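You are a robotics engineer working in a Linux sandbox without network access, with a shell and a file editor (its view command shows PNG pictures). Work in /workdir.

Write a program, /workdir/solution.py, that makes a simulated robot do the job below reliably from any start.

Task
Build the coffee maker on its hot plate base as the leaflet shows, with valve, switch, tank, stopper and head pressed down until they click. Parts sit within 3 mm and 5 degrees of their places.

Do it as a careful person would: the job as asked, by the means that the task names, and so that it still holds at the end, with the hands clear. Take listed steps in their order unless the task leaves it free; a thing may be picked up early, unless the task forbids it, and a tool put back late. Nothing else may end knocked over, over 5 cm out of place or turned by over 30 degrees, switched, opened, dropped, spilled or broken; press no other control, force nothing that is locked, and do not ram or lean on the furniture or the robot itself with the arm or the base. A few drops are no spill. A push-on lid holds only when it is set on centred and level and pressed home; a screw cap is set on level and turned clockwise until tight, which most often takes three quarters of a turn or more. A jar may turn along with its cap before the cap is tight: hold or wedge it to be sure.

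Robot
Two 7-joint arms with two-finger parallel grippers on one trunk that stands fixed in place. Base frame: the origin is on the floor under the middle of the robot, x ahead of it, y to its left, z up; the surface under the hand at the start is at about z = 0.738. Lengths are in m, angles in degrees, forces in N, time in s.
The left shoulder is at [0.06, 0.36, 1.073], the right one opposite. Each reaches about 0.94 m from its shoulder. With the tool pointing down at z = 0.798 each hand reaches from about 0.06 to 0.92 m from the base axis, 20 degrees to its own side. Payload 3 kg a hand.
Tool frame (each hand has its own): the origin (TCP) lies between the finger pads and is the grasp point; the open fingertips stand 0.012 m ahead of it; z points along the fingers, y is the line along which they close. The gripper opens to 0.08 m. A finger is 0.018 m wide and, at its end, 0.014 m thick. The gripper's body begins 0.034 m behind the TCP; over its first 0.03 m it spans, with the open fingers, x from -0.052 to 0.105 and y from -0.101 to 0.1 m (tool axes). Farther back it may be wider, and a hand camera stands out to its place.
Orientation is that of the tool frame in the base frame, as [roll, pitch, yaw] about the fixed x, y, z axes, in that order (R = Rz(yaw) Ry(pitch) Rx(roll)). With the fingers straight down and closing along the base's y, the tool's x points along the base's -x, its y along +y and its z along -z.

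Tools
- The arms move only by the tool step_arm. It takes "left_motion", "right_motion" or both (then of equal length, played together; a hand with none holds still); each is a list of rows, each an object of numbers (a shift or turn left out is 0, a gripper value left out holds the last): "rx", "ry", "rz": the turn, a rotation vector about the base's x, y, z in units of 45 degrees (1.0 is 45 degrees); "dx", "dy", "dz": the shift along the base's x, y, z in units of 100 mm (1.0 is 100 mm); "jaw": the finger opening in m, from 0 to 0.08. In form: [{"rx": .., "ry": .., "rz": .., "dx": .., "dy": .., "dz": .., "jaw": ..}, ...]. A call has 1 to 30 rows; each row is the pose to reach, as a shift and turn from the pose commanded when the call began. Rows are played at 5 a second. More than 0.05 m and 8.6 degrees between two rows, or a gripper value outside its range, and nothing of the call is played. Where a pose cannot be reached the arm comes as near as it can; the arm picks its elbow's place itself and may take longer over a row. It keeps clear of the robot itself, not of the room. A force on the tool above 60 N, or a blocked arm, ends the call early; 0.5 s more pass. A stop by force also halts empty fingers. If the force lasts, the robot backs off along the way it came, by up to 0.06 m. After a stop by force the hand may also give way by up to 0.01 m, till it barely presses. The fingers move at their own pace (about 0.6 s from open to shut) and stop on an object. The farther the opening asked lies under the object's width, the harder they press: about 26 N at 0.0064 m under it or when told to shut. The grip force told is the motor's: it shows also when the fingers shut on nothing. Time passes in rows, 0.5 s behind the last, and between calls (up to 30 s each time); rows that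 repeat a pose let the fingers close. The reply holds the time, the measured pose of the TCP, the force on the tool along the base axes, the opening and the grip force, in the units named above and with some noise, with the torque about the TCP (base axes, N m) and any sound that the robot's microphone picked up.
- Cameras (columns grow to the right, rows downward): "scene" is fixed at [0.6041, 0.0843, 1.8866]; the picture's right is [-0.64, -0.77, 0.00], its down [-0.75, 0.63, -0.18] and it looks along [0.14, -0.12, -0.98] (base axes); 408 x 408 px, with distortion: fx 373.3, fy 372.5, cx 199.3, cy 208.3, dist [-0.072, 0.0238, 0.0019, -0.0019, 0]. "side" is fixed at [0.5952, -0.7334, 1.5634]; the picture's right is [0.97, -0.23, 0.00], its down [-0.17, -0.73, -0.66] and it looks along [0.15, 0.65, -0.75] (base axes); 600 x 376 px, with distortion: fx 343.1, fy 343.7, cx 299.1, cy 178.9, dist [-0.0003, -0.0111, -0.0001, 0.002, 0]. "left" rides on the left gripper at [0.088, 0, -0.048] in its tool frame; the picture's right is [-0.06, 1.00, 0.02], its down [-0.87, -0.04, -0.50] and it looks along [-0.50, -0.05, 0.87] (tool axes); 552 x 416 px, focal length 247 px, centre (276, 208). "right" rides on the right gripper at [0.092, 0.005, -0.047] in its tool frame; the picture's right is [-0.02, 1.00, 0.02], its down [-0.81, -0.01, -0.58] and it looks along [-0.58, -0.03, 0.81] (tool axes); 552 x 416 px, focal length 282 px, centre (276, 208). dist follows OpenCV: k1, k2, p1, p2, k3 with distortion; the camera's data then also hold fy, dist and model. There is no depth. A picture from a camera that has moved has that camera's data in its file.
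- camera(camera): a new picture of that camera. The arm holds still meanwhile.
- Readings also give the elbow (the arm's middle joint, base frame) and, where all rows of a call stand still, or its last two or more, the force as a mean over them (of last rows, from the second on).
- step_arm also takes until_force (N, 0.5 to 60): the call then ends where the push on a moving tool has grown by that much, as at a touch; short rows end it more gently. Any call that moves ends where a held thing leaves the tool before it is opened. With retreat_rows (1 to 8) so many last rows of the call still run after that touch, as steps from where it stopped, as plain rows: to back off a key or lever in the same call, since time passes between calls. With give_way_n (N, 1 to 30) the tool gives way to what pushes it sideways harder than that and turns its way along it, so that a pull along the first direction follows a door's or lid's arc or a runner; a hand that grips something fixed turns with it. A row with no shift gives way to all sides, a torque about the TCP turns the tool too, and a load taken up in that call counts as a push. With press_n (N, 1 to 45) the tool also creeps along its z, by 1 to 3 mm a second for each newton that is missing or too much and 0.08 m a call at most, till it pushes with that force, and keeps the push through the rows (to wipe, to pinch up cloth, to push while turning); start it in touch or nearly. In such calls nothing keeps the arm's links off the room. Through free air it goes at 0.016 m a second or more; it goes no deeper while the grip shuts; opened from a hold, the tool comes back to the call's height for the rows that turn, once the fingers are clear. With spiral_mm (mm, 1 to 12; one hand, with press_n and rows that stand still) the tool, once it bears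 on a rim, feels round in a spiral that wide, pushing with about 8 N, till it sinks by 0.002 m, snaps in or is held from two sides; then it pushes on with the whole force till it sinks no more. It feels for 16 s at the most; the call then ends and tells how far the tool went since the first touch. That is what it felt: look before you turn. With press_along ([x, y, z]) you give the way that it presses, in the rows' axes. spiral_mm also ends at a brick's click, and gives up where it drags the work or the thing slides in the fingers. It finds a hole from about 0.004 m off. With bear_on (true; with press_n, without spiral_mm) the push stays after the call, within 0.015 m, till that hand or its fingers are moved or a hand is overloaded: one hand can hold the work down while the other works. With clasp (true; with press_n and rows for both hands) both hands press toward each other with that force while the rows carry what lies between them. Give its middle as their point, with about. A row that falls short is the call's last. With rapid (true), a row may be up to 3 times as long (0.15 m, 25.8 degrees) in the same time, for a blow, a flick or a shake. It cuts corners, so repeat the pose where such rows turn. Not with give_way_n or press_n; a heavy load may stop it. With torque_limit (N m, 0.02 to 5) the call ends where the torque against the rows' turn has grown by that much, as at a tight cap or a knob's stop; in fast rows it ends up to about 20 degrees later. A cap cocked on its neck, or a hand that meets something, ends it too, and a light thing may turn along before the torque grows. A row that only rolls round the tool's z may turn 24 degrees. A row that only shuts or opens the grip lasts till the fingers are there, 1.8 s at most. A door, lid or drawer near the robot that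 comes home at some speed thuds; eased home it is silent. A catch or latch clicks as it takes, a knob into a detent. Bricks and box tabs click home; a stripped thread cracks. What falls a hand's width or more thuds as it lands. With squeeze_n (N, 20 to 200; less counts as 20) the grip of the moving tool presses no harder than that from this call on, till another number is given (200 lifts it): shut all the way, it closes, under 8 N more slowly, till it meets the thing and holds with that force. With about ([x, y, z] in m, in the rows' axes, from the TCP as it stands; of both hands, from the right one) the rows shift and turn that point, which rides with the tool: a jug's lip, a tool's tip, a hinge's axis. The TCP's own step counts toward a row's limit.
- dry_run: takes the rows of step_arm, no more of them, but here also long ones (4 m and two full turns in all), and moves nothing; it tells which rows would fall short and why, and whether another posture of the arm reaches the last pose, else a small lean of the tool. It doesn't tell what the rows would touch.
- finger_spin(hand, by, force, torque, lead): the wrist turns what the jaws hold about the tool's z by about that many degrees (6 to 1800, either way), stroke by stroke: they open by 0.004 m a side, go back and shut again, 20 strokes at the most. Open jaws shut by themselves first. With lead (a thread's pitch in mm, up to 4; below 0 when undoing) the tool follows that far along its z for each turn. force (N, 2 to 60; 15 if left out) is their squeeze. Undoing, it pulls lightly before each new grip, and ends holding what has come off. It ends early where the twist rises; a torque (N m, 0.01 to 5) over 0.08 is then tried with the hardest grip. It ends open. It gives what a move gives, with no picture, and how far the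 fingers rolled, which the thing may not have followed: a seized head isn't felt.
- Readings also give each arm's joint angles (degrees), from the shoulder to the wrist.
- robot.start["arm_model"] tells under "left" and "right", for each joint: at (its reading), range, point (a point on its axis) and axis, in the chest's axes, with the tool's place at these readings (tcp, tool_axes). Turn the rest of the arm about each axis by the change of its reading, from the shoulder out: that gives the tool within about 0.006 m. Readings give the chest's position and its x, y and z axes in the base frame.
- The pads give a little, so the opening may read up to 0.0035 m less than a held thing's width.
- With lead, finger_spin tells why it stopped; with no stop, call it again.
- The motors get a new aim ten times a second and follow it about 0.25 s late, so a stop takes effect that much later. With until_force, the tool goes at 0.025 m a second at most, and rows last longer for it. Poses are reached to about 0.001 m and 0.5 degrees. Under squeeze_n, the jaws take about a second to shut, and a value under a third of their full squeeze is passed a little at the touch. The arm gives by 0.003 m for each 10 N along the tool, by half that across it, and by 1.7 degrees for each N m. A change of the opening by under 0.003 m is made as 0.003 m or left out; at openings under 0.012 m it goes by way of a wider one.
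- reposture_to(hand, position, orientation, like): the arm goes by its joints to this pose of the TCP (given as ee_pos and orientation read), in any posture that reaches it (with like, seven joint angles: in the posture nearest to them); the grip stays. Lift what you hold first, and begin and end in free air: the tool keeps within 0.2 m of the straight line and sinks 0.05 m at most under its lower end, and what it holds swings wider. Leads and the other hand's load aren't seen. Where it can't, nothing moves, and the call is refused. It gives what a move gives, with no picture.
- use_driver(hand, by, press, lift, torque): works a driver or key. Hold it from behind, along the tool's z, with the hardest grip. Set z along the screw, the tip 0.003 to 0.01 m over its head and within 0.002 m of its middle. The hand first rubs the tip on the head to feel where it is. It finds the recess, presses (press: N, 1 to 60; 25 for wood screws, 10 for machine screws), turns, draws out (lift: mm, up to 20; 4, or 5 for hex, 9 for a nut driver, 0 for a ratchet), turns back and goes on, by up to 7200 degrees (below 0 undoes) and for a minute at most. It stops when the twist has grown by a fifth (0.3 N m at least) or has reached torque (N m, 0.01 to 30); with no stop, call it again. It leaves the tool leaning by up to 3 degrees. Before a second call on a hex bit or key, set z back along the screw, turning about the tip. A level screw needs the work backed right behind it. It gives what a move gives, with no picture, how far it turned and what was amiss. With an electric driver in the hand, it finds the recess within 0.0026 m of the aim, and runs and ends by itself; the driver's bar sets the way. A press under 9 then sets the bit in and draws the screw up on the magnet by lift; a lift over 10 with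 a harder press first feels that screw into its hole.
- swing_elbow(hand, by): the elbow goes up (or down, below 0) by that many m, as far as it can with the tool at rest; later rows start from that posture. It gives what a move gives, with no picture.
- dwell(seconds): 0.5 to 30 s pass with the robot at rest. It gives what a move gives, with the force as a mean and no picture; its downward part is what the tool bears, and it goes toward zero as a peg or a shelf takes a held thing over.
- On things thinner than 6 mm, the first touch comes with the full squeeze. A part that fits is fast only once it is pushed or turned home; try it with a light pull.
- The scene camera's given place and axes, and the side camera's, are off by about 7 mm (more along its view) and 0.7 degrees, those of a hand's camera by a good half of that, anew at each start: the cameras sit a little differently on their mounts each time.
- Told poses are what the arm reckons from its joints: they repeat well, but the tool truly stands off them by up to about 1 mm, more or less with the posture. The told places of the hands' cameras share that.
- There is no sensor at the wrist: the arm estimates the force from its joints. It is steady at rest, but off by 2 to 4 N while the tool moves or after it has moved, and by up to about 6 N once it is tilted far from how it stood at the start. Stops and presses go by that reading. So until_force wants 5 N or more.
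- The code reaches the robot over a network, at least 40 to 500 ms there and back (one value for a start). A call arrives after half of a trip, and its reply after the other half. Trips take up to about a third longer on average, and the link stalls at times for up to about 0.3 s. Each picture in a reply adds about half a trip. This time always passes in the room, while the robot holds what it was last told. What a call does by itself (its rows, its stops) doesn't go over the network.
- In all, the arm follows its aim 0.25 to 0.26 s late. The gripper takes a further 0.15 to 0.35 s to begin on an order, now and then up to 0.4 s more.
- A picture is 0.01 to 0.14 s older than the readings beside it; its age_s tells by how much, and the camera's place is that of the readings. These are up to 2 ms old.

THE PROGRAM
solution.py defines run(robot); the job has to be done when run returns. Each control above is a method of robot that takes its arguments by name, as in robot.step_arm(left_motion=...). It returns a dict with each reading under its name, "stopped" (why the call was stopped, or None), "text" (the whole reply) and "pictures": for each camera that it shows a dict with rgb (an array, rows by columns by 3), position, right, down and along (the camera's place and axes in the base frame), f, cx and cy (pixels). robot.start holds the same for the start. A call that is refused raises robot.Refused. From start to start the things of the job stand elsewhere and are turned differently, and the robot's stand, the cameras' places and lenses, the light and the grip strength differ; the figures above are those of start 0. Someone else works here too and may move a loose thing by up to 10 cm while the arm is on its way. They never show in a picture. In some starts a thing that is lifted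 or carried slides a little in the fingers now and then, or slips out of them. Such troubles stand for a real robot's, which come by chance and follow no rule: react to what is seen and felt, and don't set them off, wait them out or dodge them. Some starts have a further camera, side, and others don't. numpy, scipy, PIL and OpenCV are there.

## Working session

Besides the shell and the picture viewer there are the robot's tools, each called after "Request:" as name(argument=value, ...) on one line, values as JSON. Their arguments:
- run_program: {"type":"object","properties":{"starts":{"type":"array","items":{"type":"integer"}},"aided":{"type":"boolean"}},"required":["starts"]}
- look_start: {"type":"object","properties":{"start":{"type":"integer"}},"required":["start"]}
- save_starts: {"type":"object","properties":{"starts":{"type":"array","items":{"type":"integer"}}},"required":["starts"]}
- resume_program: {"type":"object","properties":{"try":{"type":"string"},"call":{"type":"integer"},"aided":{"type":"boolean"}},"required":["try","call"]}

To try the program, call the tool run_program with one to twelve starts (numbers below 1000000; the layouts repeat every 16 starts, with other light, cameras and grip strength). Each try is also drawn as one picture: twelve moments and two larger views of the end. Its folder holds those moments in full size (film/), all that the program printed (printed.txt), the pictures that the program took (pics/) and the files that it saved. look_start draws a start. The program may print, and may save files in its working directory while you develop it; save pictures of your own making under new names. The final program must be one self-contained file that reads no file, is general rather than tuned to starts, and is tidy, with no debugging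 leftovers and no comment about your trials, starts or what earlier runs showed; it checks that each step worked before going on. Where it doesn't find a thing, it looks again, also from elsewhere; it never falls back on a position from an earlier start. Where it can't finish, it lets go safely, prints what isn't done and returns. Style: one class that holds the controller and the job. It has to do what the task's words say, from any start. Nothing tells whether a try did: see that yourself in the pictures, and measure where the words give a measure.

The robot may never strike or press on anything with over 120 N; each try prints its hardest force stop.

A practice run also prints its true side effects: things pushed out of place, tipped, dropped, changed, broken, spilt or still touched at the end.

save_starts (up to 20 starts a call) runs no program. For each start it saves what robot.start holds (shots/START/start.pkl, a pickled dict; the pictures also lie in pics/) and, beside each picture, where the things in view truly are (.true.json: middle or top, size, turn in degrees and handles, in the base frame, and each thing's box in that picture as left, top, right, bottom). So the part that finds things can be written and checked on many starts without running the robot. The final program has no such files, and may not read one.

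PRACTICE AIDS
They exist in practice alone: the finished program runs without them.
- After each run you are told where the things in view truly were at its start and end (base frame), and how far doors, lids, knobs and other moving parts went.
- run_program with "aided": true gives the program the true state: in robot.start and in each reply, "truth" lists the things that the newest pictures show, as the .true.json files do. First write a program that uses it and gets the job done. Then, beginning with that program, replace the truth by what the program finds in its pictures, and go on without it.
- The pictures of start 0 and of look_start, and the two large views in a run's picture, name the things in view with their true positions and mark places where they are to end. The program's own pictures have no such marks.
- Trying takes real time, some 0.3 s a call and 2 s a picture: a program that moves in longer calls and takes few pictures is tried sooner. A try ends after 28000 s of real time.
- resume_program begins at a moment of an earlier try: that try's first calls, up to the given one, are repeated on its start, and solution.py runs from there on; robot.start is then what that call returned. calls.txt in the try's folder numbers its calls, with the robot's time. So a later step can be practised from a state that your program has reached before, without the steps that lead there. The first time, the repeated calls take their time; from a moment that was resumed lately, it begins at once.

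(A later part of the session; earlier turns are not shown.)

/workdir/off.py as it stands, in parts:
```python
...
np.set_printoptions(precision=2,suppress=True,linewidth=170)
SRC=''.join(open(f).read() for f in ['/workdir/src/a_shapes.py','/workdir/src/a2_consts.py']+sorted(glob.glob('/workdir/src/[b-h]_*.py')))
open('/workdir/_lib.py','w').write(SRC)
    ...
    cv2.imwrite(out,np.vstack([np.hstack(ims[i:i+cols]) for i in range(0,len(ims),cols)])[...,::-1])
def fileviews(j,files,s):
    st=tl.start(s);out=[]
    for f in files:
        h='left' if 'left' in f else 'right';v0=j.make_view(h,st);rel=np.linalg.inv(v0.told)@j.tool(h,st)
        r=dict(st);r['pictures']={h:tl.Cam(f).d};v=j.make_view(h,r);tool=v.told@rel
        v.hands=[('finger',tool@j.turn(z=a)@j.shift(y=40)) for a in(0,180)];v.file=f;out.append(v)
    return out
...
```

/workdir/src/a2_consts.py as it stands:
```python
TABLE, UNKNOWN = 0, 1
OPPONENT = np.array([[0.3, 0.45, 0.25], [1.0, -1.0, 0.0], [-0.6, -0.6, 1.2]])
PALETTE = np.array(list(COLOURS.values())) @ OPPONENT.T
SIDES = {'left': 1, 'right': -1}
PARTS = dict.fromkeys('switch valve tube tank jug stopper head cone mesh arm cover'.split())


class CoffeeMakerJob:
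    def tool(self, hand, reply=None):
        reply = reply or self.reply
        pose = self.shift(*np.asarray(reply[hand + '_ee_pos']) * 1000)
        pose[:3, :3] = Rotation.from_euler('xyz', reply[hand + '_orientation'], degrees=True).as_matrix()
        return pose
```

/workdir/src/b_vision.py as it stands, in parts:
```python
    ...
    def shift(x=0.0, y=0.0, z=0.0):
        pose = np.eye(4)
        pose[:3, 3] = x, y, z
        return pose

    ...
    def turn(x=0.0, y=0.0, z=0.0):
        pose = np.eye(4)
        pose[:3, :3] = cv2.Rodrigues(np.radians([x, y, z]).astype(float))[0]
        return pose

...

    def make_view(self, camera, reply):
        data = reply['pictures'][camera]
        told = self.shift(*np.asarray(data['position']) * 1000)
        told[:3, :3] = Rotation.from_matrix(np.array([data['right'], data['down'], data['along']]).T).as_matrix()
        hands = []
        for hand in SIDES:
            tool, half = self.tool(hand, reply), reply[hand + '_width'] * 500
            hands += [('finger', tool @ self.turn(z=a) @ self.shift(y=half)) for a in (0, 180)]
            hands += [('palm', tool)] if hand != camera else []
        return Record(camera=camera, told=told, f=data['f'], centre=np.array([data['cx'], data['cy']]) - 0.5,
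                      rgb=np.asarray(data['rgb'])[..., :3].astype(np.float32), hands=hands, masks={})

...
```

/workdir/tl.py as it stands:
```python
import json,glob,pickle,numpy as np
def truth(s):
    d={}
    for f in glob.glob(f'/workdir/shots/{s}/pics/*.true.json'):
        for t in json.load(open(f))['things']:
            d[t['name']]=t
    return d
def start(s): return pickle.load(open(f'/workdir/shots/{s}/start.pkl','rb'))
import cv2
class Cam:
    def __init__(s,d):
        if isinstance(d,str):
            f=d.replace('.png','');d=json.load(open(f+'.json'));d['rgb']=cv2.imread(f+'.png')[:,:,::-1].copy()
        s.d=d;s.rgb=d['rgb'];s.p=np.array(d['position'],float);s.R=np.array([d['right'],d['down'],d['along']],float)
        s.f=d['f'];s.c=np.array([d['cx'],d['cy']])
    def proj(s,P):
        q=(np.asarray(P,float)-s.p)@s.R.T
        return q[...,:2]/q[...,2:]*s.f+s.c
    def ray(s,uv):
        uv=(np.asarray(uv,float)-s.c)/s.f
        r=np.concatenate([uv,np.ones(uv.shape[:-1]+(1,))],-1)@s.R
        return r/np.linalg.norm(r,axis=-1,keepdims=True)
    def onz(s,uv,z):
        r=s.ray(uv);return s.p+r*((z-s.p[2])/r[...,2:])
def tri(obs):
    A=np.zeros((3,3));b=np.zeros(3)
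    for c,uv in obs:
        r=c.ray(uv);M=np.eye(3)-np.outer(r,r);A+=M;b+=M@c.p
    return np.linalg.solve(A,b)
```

```bash
cd /workdir; cat > rep.py <<'E'
def rep(f,*pairs):
    f='/workdir/'+f;s=open(f).read()
    for a,b in zip(pairs[::2],pairs[1::2]):
        assert s.count(a)==1,(s.count(a),a)
        s=s.replace(a,b)
    open(f,'w').write(s)
E
python3 - <<'E'
from rep import rep
import pickle
st,o=pickle.load(open('runs/007_start0/survey.pkl','rb'));print({k:str(v)[:80] for k,v in o[1][1].items()})
rep('src/b_vision.py',"""def make_view(self, camera, reply):
        data = reply['pictures'][camera]
""","""def make_view(self, camera, data):
""","self.tool(hand, reply), reply[hand + '_width'] * 500","self.tool(hand), self.width(hand) / 2")
rep('src/a2_consts.py',"""    def tool(self, hand, reply=None):
        reply = reply or self.reply
""","""    def width(self, hand):
        return self.reply[hand + '_width'] * 1000

    def tool(self, hand):
        reply = self.reply
""")
s=open('off.py').read();s=s[:s.index('def fileviews')]+'''def oldview(j,st,h,d):
    j.reply=st;rel=np.linalg.inv(j.make_view(h,st['pictures'][h]).told)@j.tool(h)
    v=j.make_view(h,d);v.tool=v.told@rel;v.hands=[('finger',v.tool@j.turn(z=a)@j.shift(y=40)) for a in(0,180)];return v
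def fileviews(j,files,s):
    st=tl.start(s);return [oldview(j,st,'left' if 'left' in f else 'right',tl.Cam(f).d) for f in files]
def surveyviews(j,s):
    st,o=pickle.load(open(f'/workdir/runs/007_start{s}/survey.pkl','rb'))
    return [oldview(j,st,h,r['pictures'][h]) for h,r in o if h!='scene']
'''
open('off.py','w').write(s)
E
time python3 ba.py
```

```text
{'stopped': 'None', 'text': 'taken', 'taken': '', 'truth': "[{'name': 'hot plate base', 'centre': [0.697, -0.018, 0.758], 'size': [0.203, 0.", 'pictures': "{'right': {'position': array([ 0.6516, -0.0711,  1.0975]), 'right': array([ 0.94"}
0 {'base': 0.17, 'tube': 0.12, 'jug': 0.14, 'cone': 0.14, 'mesh': 0.17, 'arm': 0.14, 'cover': 0.2, 'valve': 0.16, 'switch': 0.14, 'tank': 0.12, 'stopper': 0.16, 'head': 0.18}
1 {'base': 0.44, 'tube': 0.74, 'jug': 0.39, 'cone': 0.39, 'mesh': 0.47, 'arm': 0.41, 'cover': 0.63, 'valve': 0.57, 'switch': 0.48, 'tank': 0.47, 'stopper': 0.52, 'head': 0.55}
2 {'base': 0.53, 'tube': 0.92, 'jug': 0.52, 'cone': 0.56, 'mesh': 0.57, 'arm': 0.55, 'cover': 0.84, 'valve': 0.68, 'switch': 0.62, 'tank': 0.58, 'stopper': 0.72, 'head': 0.64}
3 {'base': 0.79, 'tube': 0.94, 'jug': 0.71, 'cone': 0.72, 'mesh': 0.8, 'arm': 0.68, 'cover': 0.91, 'valve': 0.91, 'switch': 0.8, 'tank': 0.61, 'stopper': 0.85, 'head': 0.89}
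4 {'base': 0.85, 'tube': 0.94, 'jug': 0.74, 'cone': 0.75, 'mesh': 0.82, 'arm': 0.69, 'cover': 0.92, 'valve': 0.94, 'switch': 0.84, 'tank': 0.62, 'stopper': 0.85, 'head': 0.92}
5 {'base': 0.85, 'tube': 0.94, 'jug': 0.75, 'cone': 0.75, 'mesh': 0.82, 'arm': 0.7, 'cover': 0.93, 'valve': 0.95, 'switch': 0.84, 'tank': 0.62, 'stopper': 0.85, 'head': 0.91}
6 {'base': 0.86, 'tube': 0.94, 'jug': 0.75, 'cone': 0.75, 'mesh': 0.82, 'arm': 0.71, 'cover': 0.93, 'valve': 0.95, 'switch': 0.84, 'tank': 0.62, 'stopper': 0.84, 'head': 0.9}
7 {'base': 0.86, 'tube': 0.94, 'jug': 0.75, 'cone': 0.75, 'mesh': 0.82, 'arm': 0.71, 'cover': 0.92, 'valve': 0.95, 'switch': 0.84, 'tank': 0.62, 'stopper': 0.84, 'head': 0.86}
10 [-0.33 -0.13] [array([-3.19,  0.39, -3.79, -0.39,  0.19, -0.  ]), array([ 2.89, -2.23,  2.83,  0.22,  0.05, -0.15])] 0.09
0 [-0.33 -0.13] [array([-0.52, -2.34, -2.94, -0.04,  0.3 ,  0.05]), array([-3.36, -3.03, -7.12,  0.54, -0.18, -0.01])] 0.32
1 [-0.1  -0.22] [array([-2.6 ,  2.08,  3.45,  0.03, -0.19, -0.24]), array([ 0.27,  1.15,  1.73, -0.39, -0.23, -0.48])] 0.19
2 [-0.16 -0.28] [array([-3.26, -4.68,  0.81,  0.21, -0.21,  0.14]), array([-3.47, -2.37, -3.85,  0.08, -0.  ,  0.18])] 0.05
3 [-0.29 -0.29] [array([-4.69,  3.68, -0.38, -0.3 , -0.26,  0.12]), array([ 1.03, -0.63,  2.53,  0.01,  0.4 , -0.43])] 0.19
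4 [-0.2  -0.33] [array([-1.04,  4.41, -9.78,  0.11, -0.14,  0.78]), array([-1.32,  1.8 ,  9.31,  0.08, -0.18,  0.27])] 0.38
5 [-0.23 -0.21] [array([-0.77, -2.01,  4.68,  0.53, -0.39, -0.26]), array([ 6.13,  2.53,  0.77,  0.3 , -0.01, -0.02])] 0.35
6 [-0.13 -0.14] [array([ 1.4 , -2.81,  0.46, -0.36,  0.03,  0.05]), array([3.47, 5.06, 1.83, 0.33, 0.08, 0.16])] 0.27
7 [-0.42 -0.3 ] [array([-0.78, -1.95, -5.33,  0.09, -0.12, -0.12]), array([-1.67,  0.02,  0.74, -0.02,  0.03, -0.15])] 0.17
8 [-0.2  -0.14] [array([ 1.46, -2.06, -1.6 , -0.12,  0.28,  0.11]), array([-2.78,  1.35,  0.48,  0.14,  0.14,  0.09])] 0.25
11 [-0.11 -0.16] [array([-0.88,  2.31,  3.56,  0.35, -0.  ,  0.09]), array([-1.72,  4.01,  2.62,  0.09,  0.51, -0.06])] 0.15
12 [-0.26 -0.25] [array([ 1.49,  1.12, -3.8 ,  0.07,  0.41,  0.08]), array([-1.61,  1.23,  5.46, -0.04,  0.03, -0.12])] 0.14
13 [-0.29 -0.32] [array([ 1.59, -2.63, -1.78,  0.07, -0.07,  0.11]), array([-2.27,  1.13, -0.25,  0.38,  0.25,  0.08])] 0.15
base [('r', 5.7, 4.9), ('r', 6.5, 6.0), ('r', 9.1, 9.3), ('r', 45.3, 44.6), ('r', 49, 49.3), ('w', 8.1, 8.4), ('x', 41, 38.9), ('x', 67, 67.4), ('x', 73.8, 73.3), ('x', 94.6, 94.1), ('x', 105.5, 105.2), ('y', 47.6, 48.2), ('y', 62.6, 63.5), ('z', 33, 32.2), ('z', 33.1, 32.2), ('z', 33.5, 33.1), ('z', 33.6, 35.7), ('z', 37.2, 36.9), ('z', 40, 39.4)]
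tube [('z', 201.3, 200.9)]
jug [('r', 32, 33.9), ('r', 36, 38.1), ('r', 37.5, 37.9), ('w', 3, 4.1), ('x', 71, 70.5), ('y', 7, 7.9), ('y', 7.1, 8.6), ('z', 24, 24.8), ('z', 70, 68.0), ('z', 78.5, 78.7), ('z', 80, 79.5), ('z', 88, 87.3), ('z', 90, 90.3), ('z', 91.3, 92.3), ('z', 92.8, 90.7)]
cone [('r', 45.3, 45.1), ('r', 52, 51.7), ('z', 30, 31.1), ('z', 42.2, 42.7), ('z', 44.5, 45.6), ('z', 56.6, 56.1)]
mesh [('r', 19.5, 19.9), ('r', 21.5, 21.9), ('r', 37.5, 36.7), ('y', 3.5, 3.9), ('z', 1.5, 2.0), ('z', 3, 2.5), ('z', 28, 31.4), ('z', 29, 28.7), ('z', 42, 40.1), ('z', 48.5, 47.6), ('z', 52.8, 52.4)]
arm [('r', 7.5, 8.0), ('r', 8.5, 8.2), ('r', 13.5, 13.1), ('x', 51, 50.7), ('y', 6.8, 6.1), ('z', 0.5, 2.4), ('z', 4, 4.7), ('z', 13.4, 13.6), ('z', 13.8, 14.1)]
cover [('w', 3, 3.9), ('x', 25.5, 28.4), ('x', 96, 94.9), ('x', 99.1, 99.3), ('y', 59.4, 58.8), ('y', 62.5, 62.7), ('z', 9.5, 8.9), ('z', 25.5, 25.3), ('z', 26.3, 25.3)]
valve [('r', 5.7, 4.9), ('r', 7.2, 6.9), ('z', 16.4, 13.7), ('z', 31.5, 29.8), ('z', 33, 32.8)]
switch [('w', 2, 3.5), ('x', 7.3, 7.8), ('x', 10, 9.5), ('x', 11.7, 11.5), ('y', 4.3, 5.0), ('y', 7.1, 6.5), ('y', 8.8, 8.6), ('z', 16.2, 15.3), ('z', 18.5, 19.8), ('z', 26.2, 26.0), ('z', 28.2, 27.5)]
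tank [('z', 2.3, 2.1), ('z', 2.5, 2.3), ('z', 156.1, 155.5)]
stopper [('r', 11.5, 10.7), ('r', 32, 31.6), ('r', 35.5, 35.7), ('z', 7, 7.2), ('z', 9, 9.4), ('z', 22.8, 22.3)]
head [('r', 49, 49.3), ('w', 2.4, 2.1), ('w', 8, 8.9), ('w', 11.5, 11.7), ('x', 26, 26.7), ('x', 38, 37.6), ('x', 41, 40.5), ('x', 42, 42.6), ('x', 96, 95.1), ('x', 97, 98.3), ('x', 98, 97.8), ('y', 10.5, 10.8), ('y', 57, 56.8), ('y', 59.5, 57.5), ('z', 7, 7.7), ('z', 11, 10.8), ('z', 30, 30.6), ('z', 40.5, 39.5), ('z', 47, 45.5)]
real	2m30.327s
user	2m29.947s
sys	0m0.989s
```

```bash
cd /workdir && ls && wc -l src/* off.py ba.py explib.py && cat src/a_shapes.py src/a2_consts.py
```

```text
_lib.py
ba.pkl
ba.py
cal0.py
explib.py
mont.py
mount10.npy
off.py
pics
rect.py
rep.py
runs
shots
solution.py
src
start0
t1.py
tl.py
   17 src/a2_consts.py
  121 src/a_shapes.py
  299 src/b_vision.py
   16 src/survey0.py
   46 off.py
   79 ba.py
   46 explib.py
  624 total
"""Builds the coffee maker on its hot plate base with two arms and their hand cameras.

Every part is a small model of coloured solids.  The models are searched for and fitted to the
edges in the pictures, and they also serve to plan grasps that are in reach and touch nothing else.
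Inside the program lengths are in mm and angles in degrees; a pose is a 4 x 4 matrix.
"""
from itertools import product
from types import SimpleNamespace as Record

import cv2
import numpy as np
from scipy.spatial.transform import Rotation

COLOURS = {
    'table': (125, 142, 130), 'unknown': (0, 0, 0), 'black': (42, 42, 42), 'hole': (8, 8, 8),
    'grey': (68, 70, 76), 'copper': (172, 85, 45), 'red': (170, 25, 35), 'blue': (35, 100, 185),
    'cream': (185, 185, 165), 'white': (195, 195, 190), 'yellow': (110, 85, 5),
    'steel': (125, 142, 130), 'silver': (130, 132, 135), 'clear': (119, 138, 150),
    'gap': (85, 92, 85), 'navy': (20, 55, 135),
}

# Solids are ('box', colour, x range, y range, z range[, corner radius]),
# ('frame', colour, x range, y range, z range, wall) and ('lathe', colour, (x, y), [(r, z), ...]).
# The machine's x runs from the tank to the hot plate; the first solid has the part's main colour.
SHAPES = {
    'base': [
        ('box', 'black', (-105.5, 105.5), (-73.3, 73.3), (0, 33), 8.1),
        ('frame', 'black', (-102.6, -31.4), (-63.8, 63.8), (33, 40), 2.4),
        ('lathe', 'black', (41, 0), [(49, 33), (49, 37.2), (45.3, 37.2), (45.3, 33)]),
        ('lathe', 'grey', (41, 0), [(0, 33.6), (45.3, 33.6)]),
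        ('lathe', 'copper', (-67, 0), [(5.7, 33.5), (8.2, 33.5)]),
        ('lathe', 'hole', (-67, 0), [(0, 33.5), (5.7, 33.5)]),
        ('lathe', 'copper', (-67, -35.2), [(6.5, 33.5), (9.1, 33.5)]),
        ('lathe', 'hole', (-67, -35.2), [(0, 33.5), (6.5, 33.5)]),
        ('box', 'hole', (73.8, 94.6), (-62.6, -47.6), (30, 33.1)),
    ],
    'switch': [
        ('box', 'red', (-9.2, 9.2), (-6.2, 6.2), (18.5, 26.2), 2),
        ('box', 'red', (-7.3, 7.3), (-4.3, 4.3), (26.2, 28.2)),
        ('box', 'black', (-11.7, 11.7), (-8.8, 8.8), (16.2, 18.5)),
        ('box', 'black', (-10, 10), (-7.1, 7.1), (0, 16.2)),
    ],
    'valve': [
        ('lathe', 'blue', (0, 0), [(0, 0), (5.8, 0), (5.8, 16.4), (7.2, 16.4), (7.2, 31.5), (5.7, 33), (0, 33)]),
    ],
    'tube': [
        ('lathe', 'copper', (0, 0), [(0, 0), (4.8, 0), (4.8, 201.3), (0, 201.3)]),
    ],
    'tank': [
        ('frame', 'clear', (-32.2, 32.2), (-60.5, 60.5), (0, 156.1), 2.4),
        ('box', 'clear', (-32.2, 32.2), (-60.5, 60.5), (0, 2.3)),
        ('lathe', 'gap', (0, 0), [(0, 2.5), (6.3, 2.5)]),
        ('lathe', 'gap', (0, -35.2), [(0, 2.5), (8.4, 2.5)]),
    ],
    'jug': [
        ('lathe', 'black', (0, 0), [(37.5, 80), (37.5, 91.3), (36, 92.8), (33, 92.8), (32, 70)]),
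        ('box', 'black', (36.1, 79.5), (-7, 7), (78.5, 90)),
        ('box', 'black', (71, 84), (-7.1, 7.1), (24, 88), 3),
        ('lathe', 'steel', (0, 0), [(0, 0), (44, 0), (44, 60), (37.5, 80)]),
    ],
    'stopper': [
        ('lathe', 'black', (0, 0), [(0, 0), (32, 0), (32, 7), (38, 7), (38, 9), (35.5, 10.8), (0, 10.8)]),
        ('lathe', 'grey', (0, 0), [(11.5, 10.8), (11.5, 22.8), (0, 22.8)]),
    ],
    'head': [
        ('frame', 'black', (-99.1, 99.1), (-62.5, 62.5), (7, 47), 2.4),
        ('frame', 'black', (-96, -38), (-57, 57), (0, 11), 3.5),
        ('frame', 'black', (-97, 97), (-59.5, 59.5), (7, 11), 8),
        ('frame', 'black', (-18, 98), (-59, 59), (7, 11), 11.5),
        ('box', 'black', (-42, -17), (-58, 58), (7, 11)),
        ('lathe', 'black', (41, 0), [(49, 7), (49, 0), (46, 0), (46, 11), (57.5, 11)]),
        ('box', 'black', (-26, -20), (-10.5, 10.5), (11, 30)),
        ('box', 'black', (-26, -20), (-10.5, -7.5), (30, 40.5)),
        ('box', 'black', (-26, -20), (7.5, 10.5), (30, 40.5)),
        ('box', 'steel', (-94, 94), (-62.9, -62), (17.3, 38.5)),
        ('box', 'black', (-8, 6), (-49, -35), (7, 11)),
        ('box', 'black', (-8, 6), (35, 49), (7, 11)),
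        ('box', 'black', (76, 90), (-49, -35), (7, 11)),
        ('box', 'black', (76, 90), (35, 49), (7, 11)),
    ],
    'cone': [
        ('lathe', 'grey', (0, 0), [(0, 0), (23.5, 0), (45.3, 30), (45.3, 42.2), (52, 42.2), (52, 44.5),
                                   (45.3, 44.5), (45.3, 56.6), (42, 56.6), (42, 31), (21.5, 2.5), (0, 2.5)]),
    ],
    'mesh': [
        ('lathe', 'yellow', (0, 0), [(21.5, 1.5), (40.5, 28), (40.5, 48.5)]),
        ('lathe', 'yellow', (0, 0), [(37.5, 48.5), (37.5, 29), (19.5, 3)]),
        ('lathe', 'black', (0, 0), [(40.5, 48.5), (40.5, 52.8), (37.5, 52.8), (37.5, 48.5)]),
        ('lathe', 'black', (0, 0), [(0, 0), (21.5, 0), (21.5, 1.5), (19.5, 3), (0, 3)]),
        ('box', 'black', (-37.6, 37.6), (-3.5, 3.5), (42, 52.8)),
    ],
    'arm': [
        ('box', 'white', (-52, 45), (-6.8, 6.8), (4, 13.4)),
        ('lathe', 'white', (-56, 0), [(0, 0), (8.5, 0), (8.5, 13.8), (7.5, 14.8), (0, 14.8)]),
        ('lathe', 'white', (51, 0), [(0, 0.5), (13.5, 0.5), (13.5, 13), (12, 14.8), (0, 14.8)]),
    ],
    'cover': [
        ('box', 'black', (-99.1, 99.1), (-62.5, 62.5), (7, 9.5), 3),
        ('box', 'black', (-96, 96), (-59.4, 59.4), (0, 7), 3),
        ('box', 'unknown', (-25.5, 25.5), (-6, 6), (9.5, 25.5), 4),
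        ('box', 'silver', (-25.5, 25.5), (-6, 6), (25.5, 26.3), 4),
    ],
    'valve stand': [('box', 'cream', (-30, 30), (-20, 20), (0, 16))],
    'tube stand': [('box', 'cream', (-30, 30), (-20, 20), (0, 43))],
    'leaflet': [('box', 'cream', (-200, 200), (0, 3), (0, 292))],
    'crate': [('frame', 'navy', (-145, 145), (-98, 98), (0, 125), 10),
              ('box', 'navy', (-145, 145), (-98, 98), (0, 5))],
    'finger': [
        ('box', 'unknown', (-10.5, 10.5), (-1, 15.5), (-11, 11.5)),
        ('box', 'unknown', (-11.5, 11.5), (4, 22), (-20, -9)),
        ('box', 'unknown', (-12.5, 12.5), (6, 28), (-45, -18)),
    ],
    'palm': [
        ('box', 'unknown', (-22, 22), (-102, 102), (-50, -34)),
        ('box', 'unknown', (-32, 32), (-104, 104), (-125, -50)),
        ('box', 'unknown', (-53, -20), (-20, 20), (-90, -43)),
        ('box', 'unknown', (66, 114), (-22, 22), (-90, -42)),
        ('box', 'unknown', (20, 80), (-14, 14), (-108, -66)),
        ('box', 'unknown', (-60, 60), (-60, 60), (-260, -108)),
    ],
}
TABLE, UNKNOWN = 0, 1
OPPONENT = np.array([[0.3, 0.45, 0.25], [1.0, -1.0, 0.0], [-0.6, -0.6, 1.2]])
PALETTE = np.array(list(COLOURS.values())) @ OPPONENT.T
SIDES = {'left': 1, 'right': -1}
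PARTS = dict.fromkeys('switch valve tube tank jug stopper head cone mesh arm cover'.split())


class CoffeeMakerJob:
    def width(self, hand):
        return self.reply[hand + '_width'] * 1000

    def tool(self, hand):
        reply = self.reply
        pose = self.shift(*np.asarray(reply[hand + '_ee_pos']) * 1000)
        pose[:3, :3] = Rotation.from_euler('xyz', reply[hand + '_orientation'], degrees=True).as_matrix()
        return pose
```

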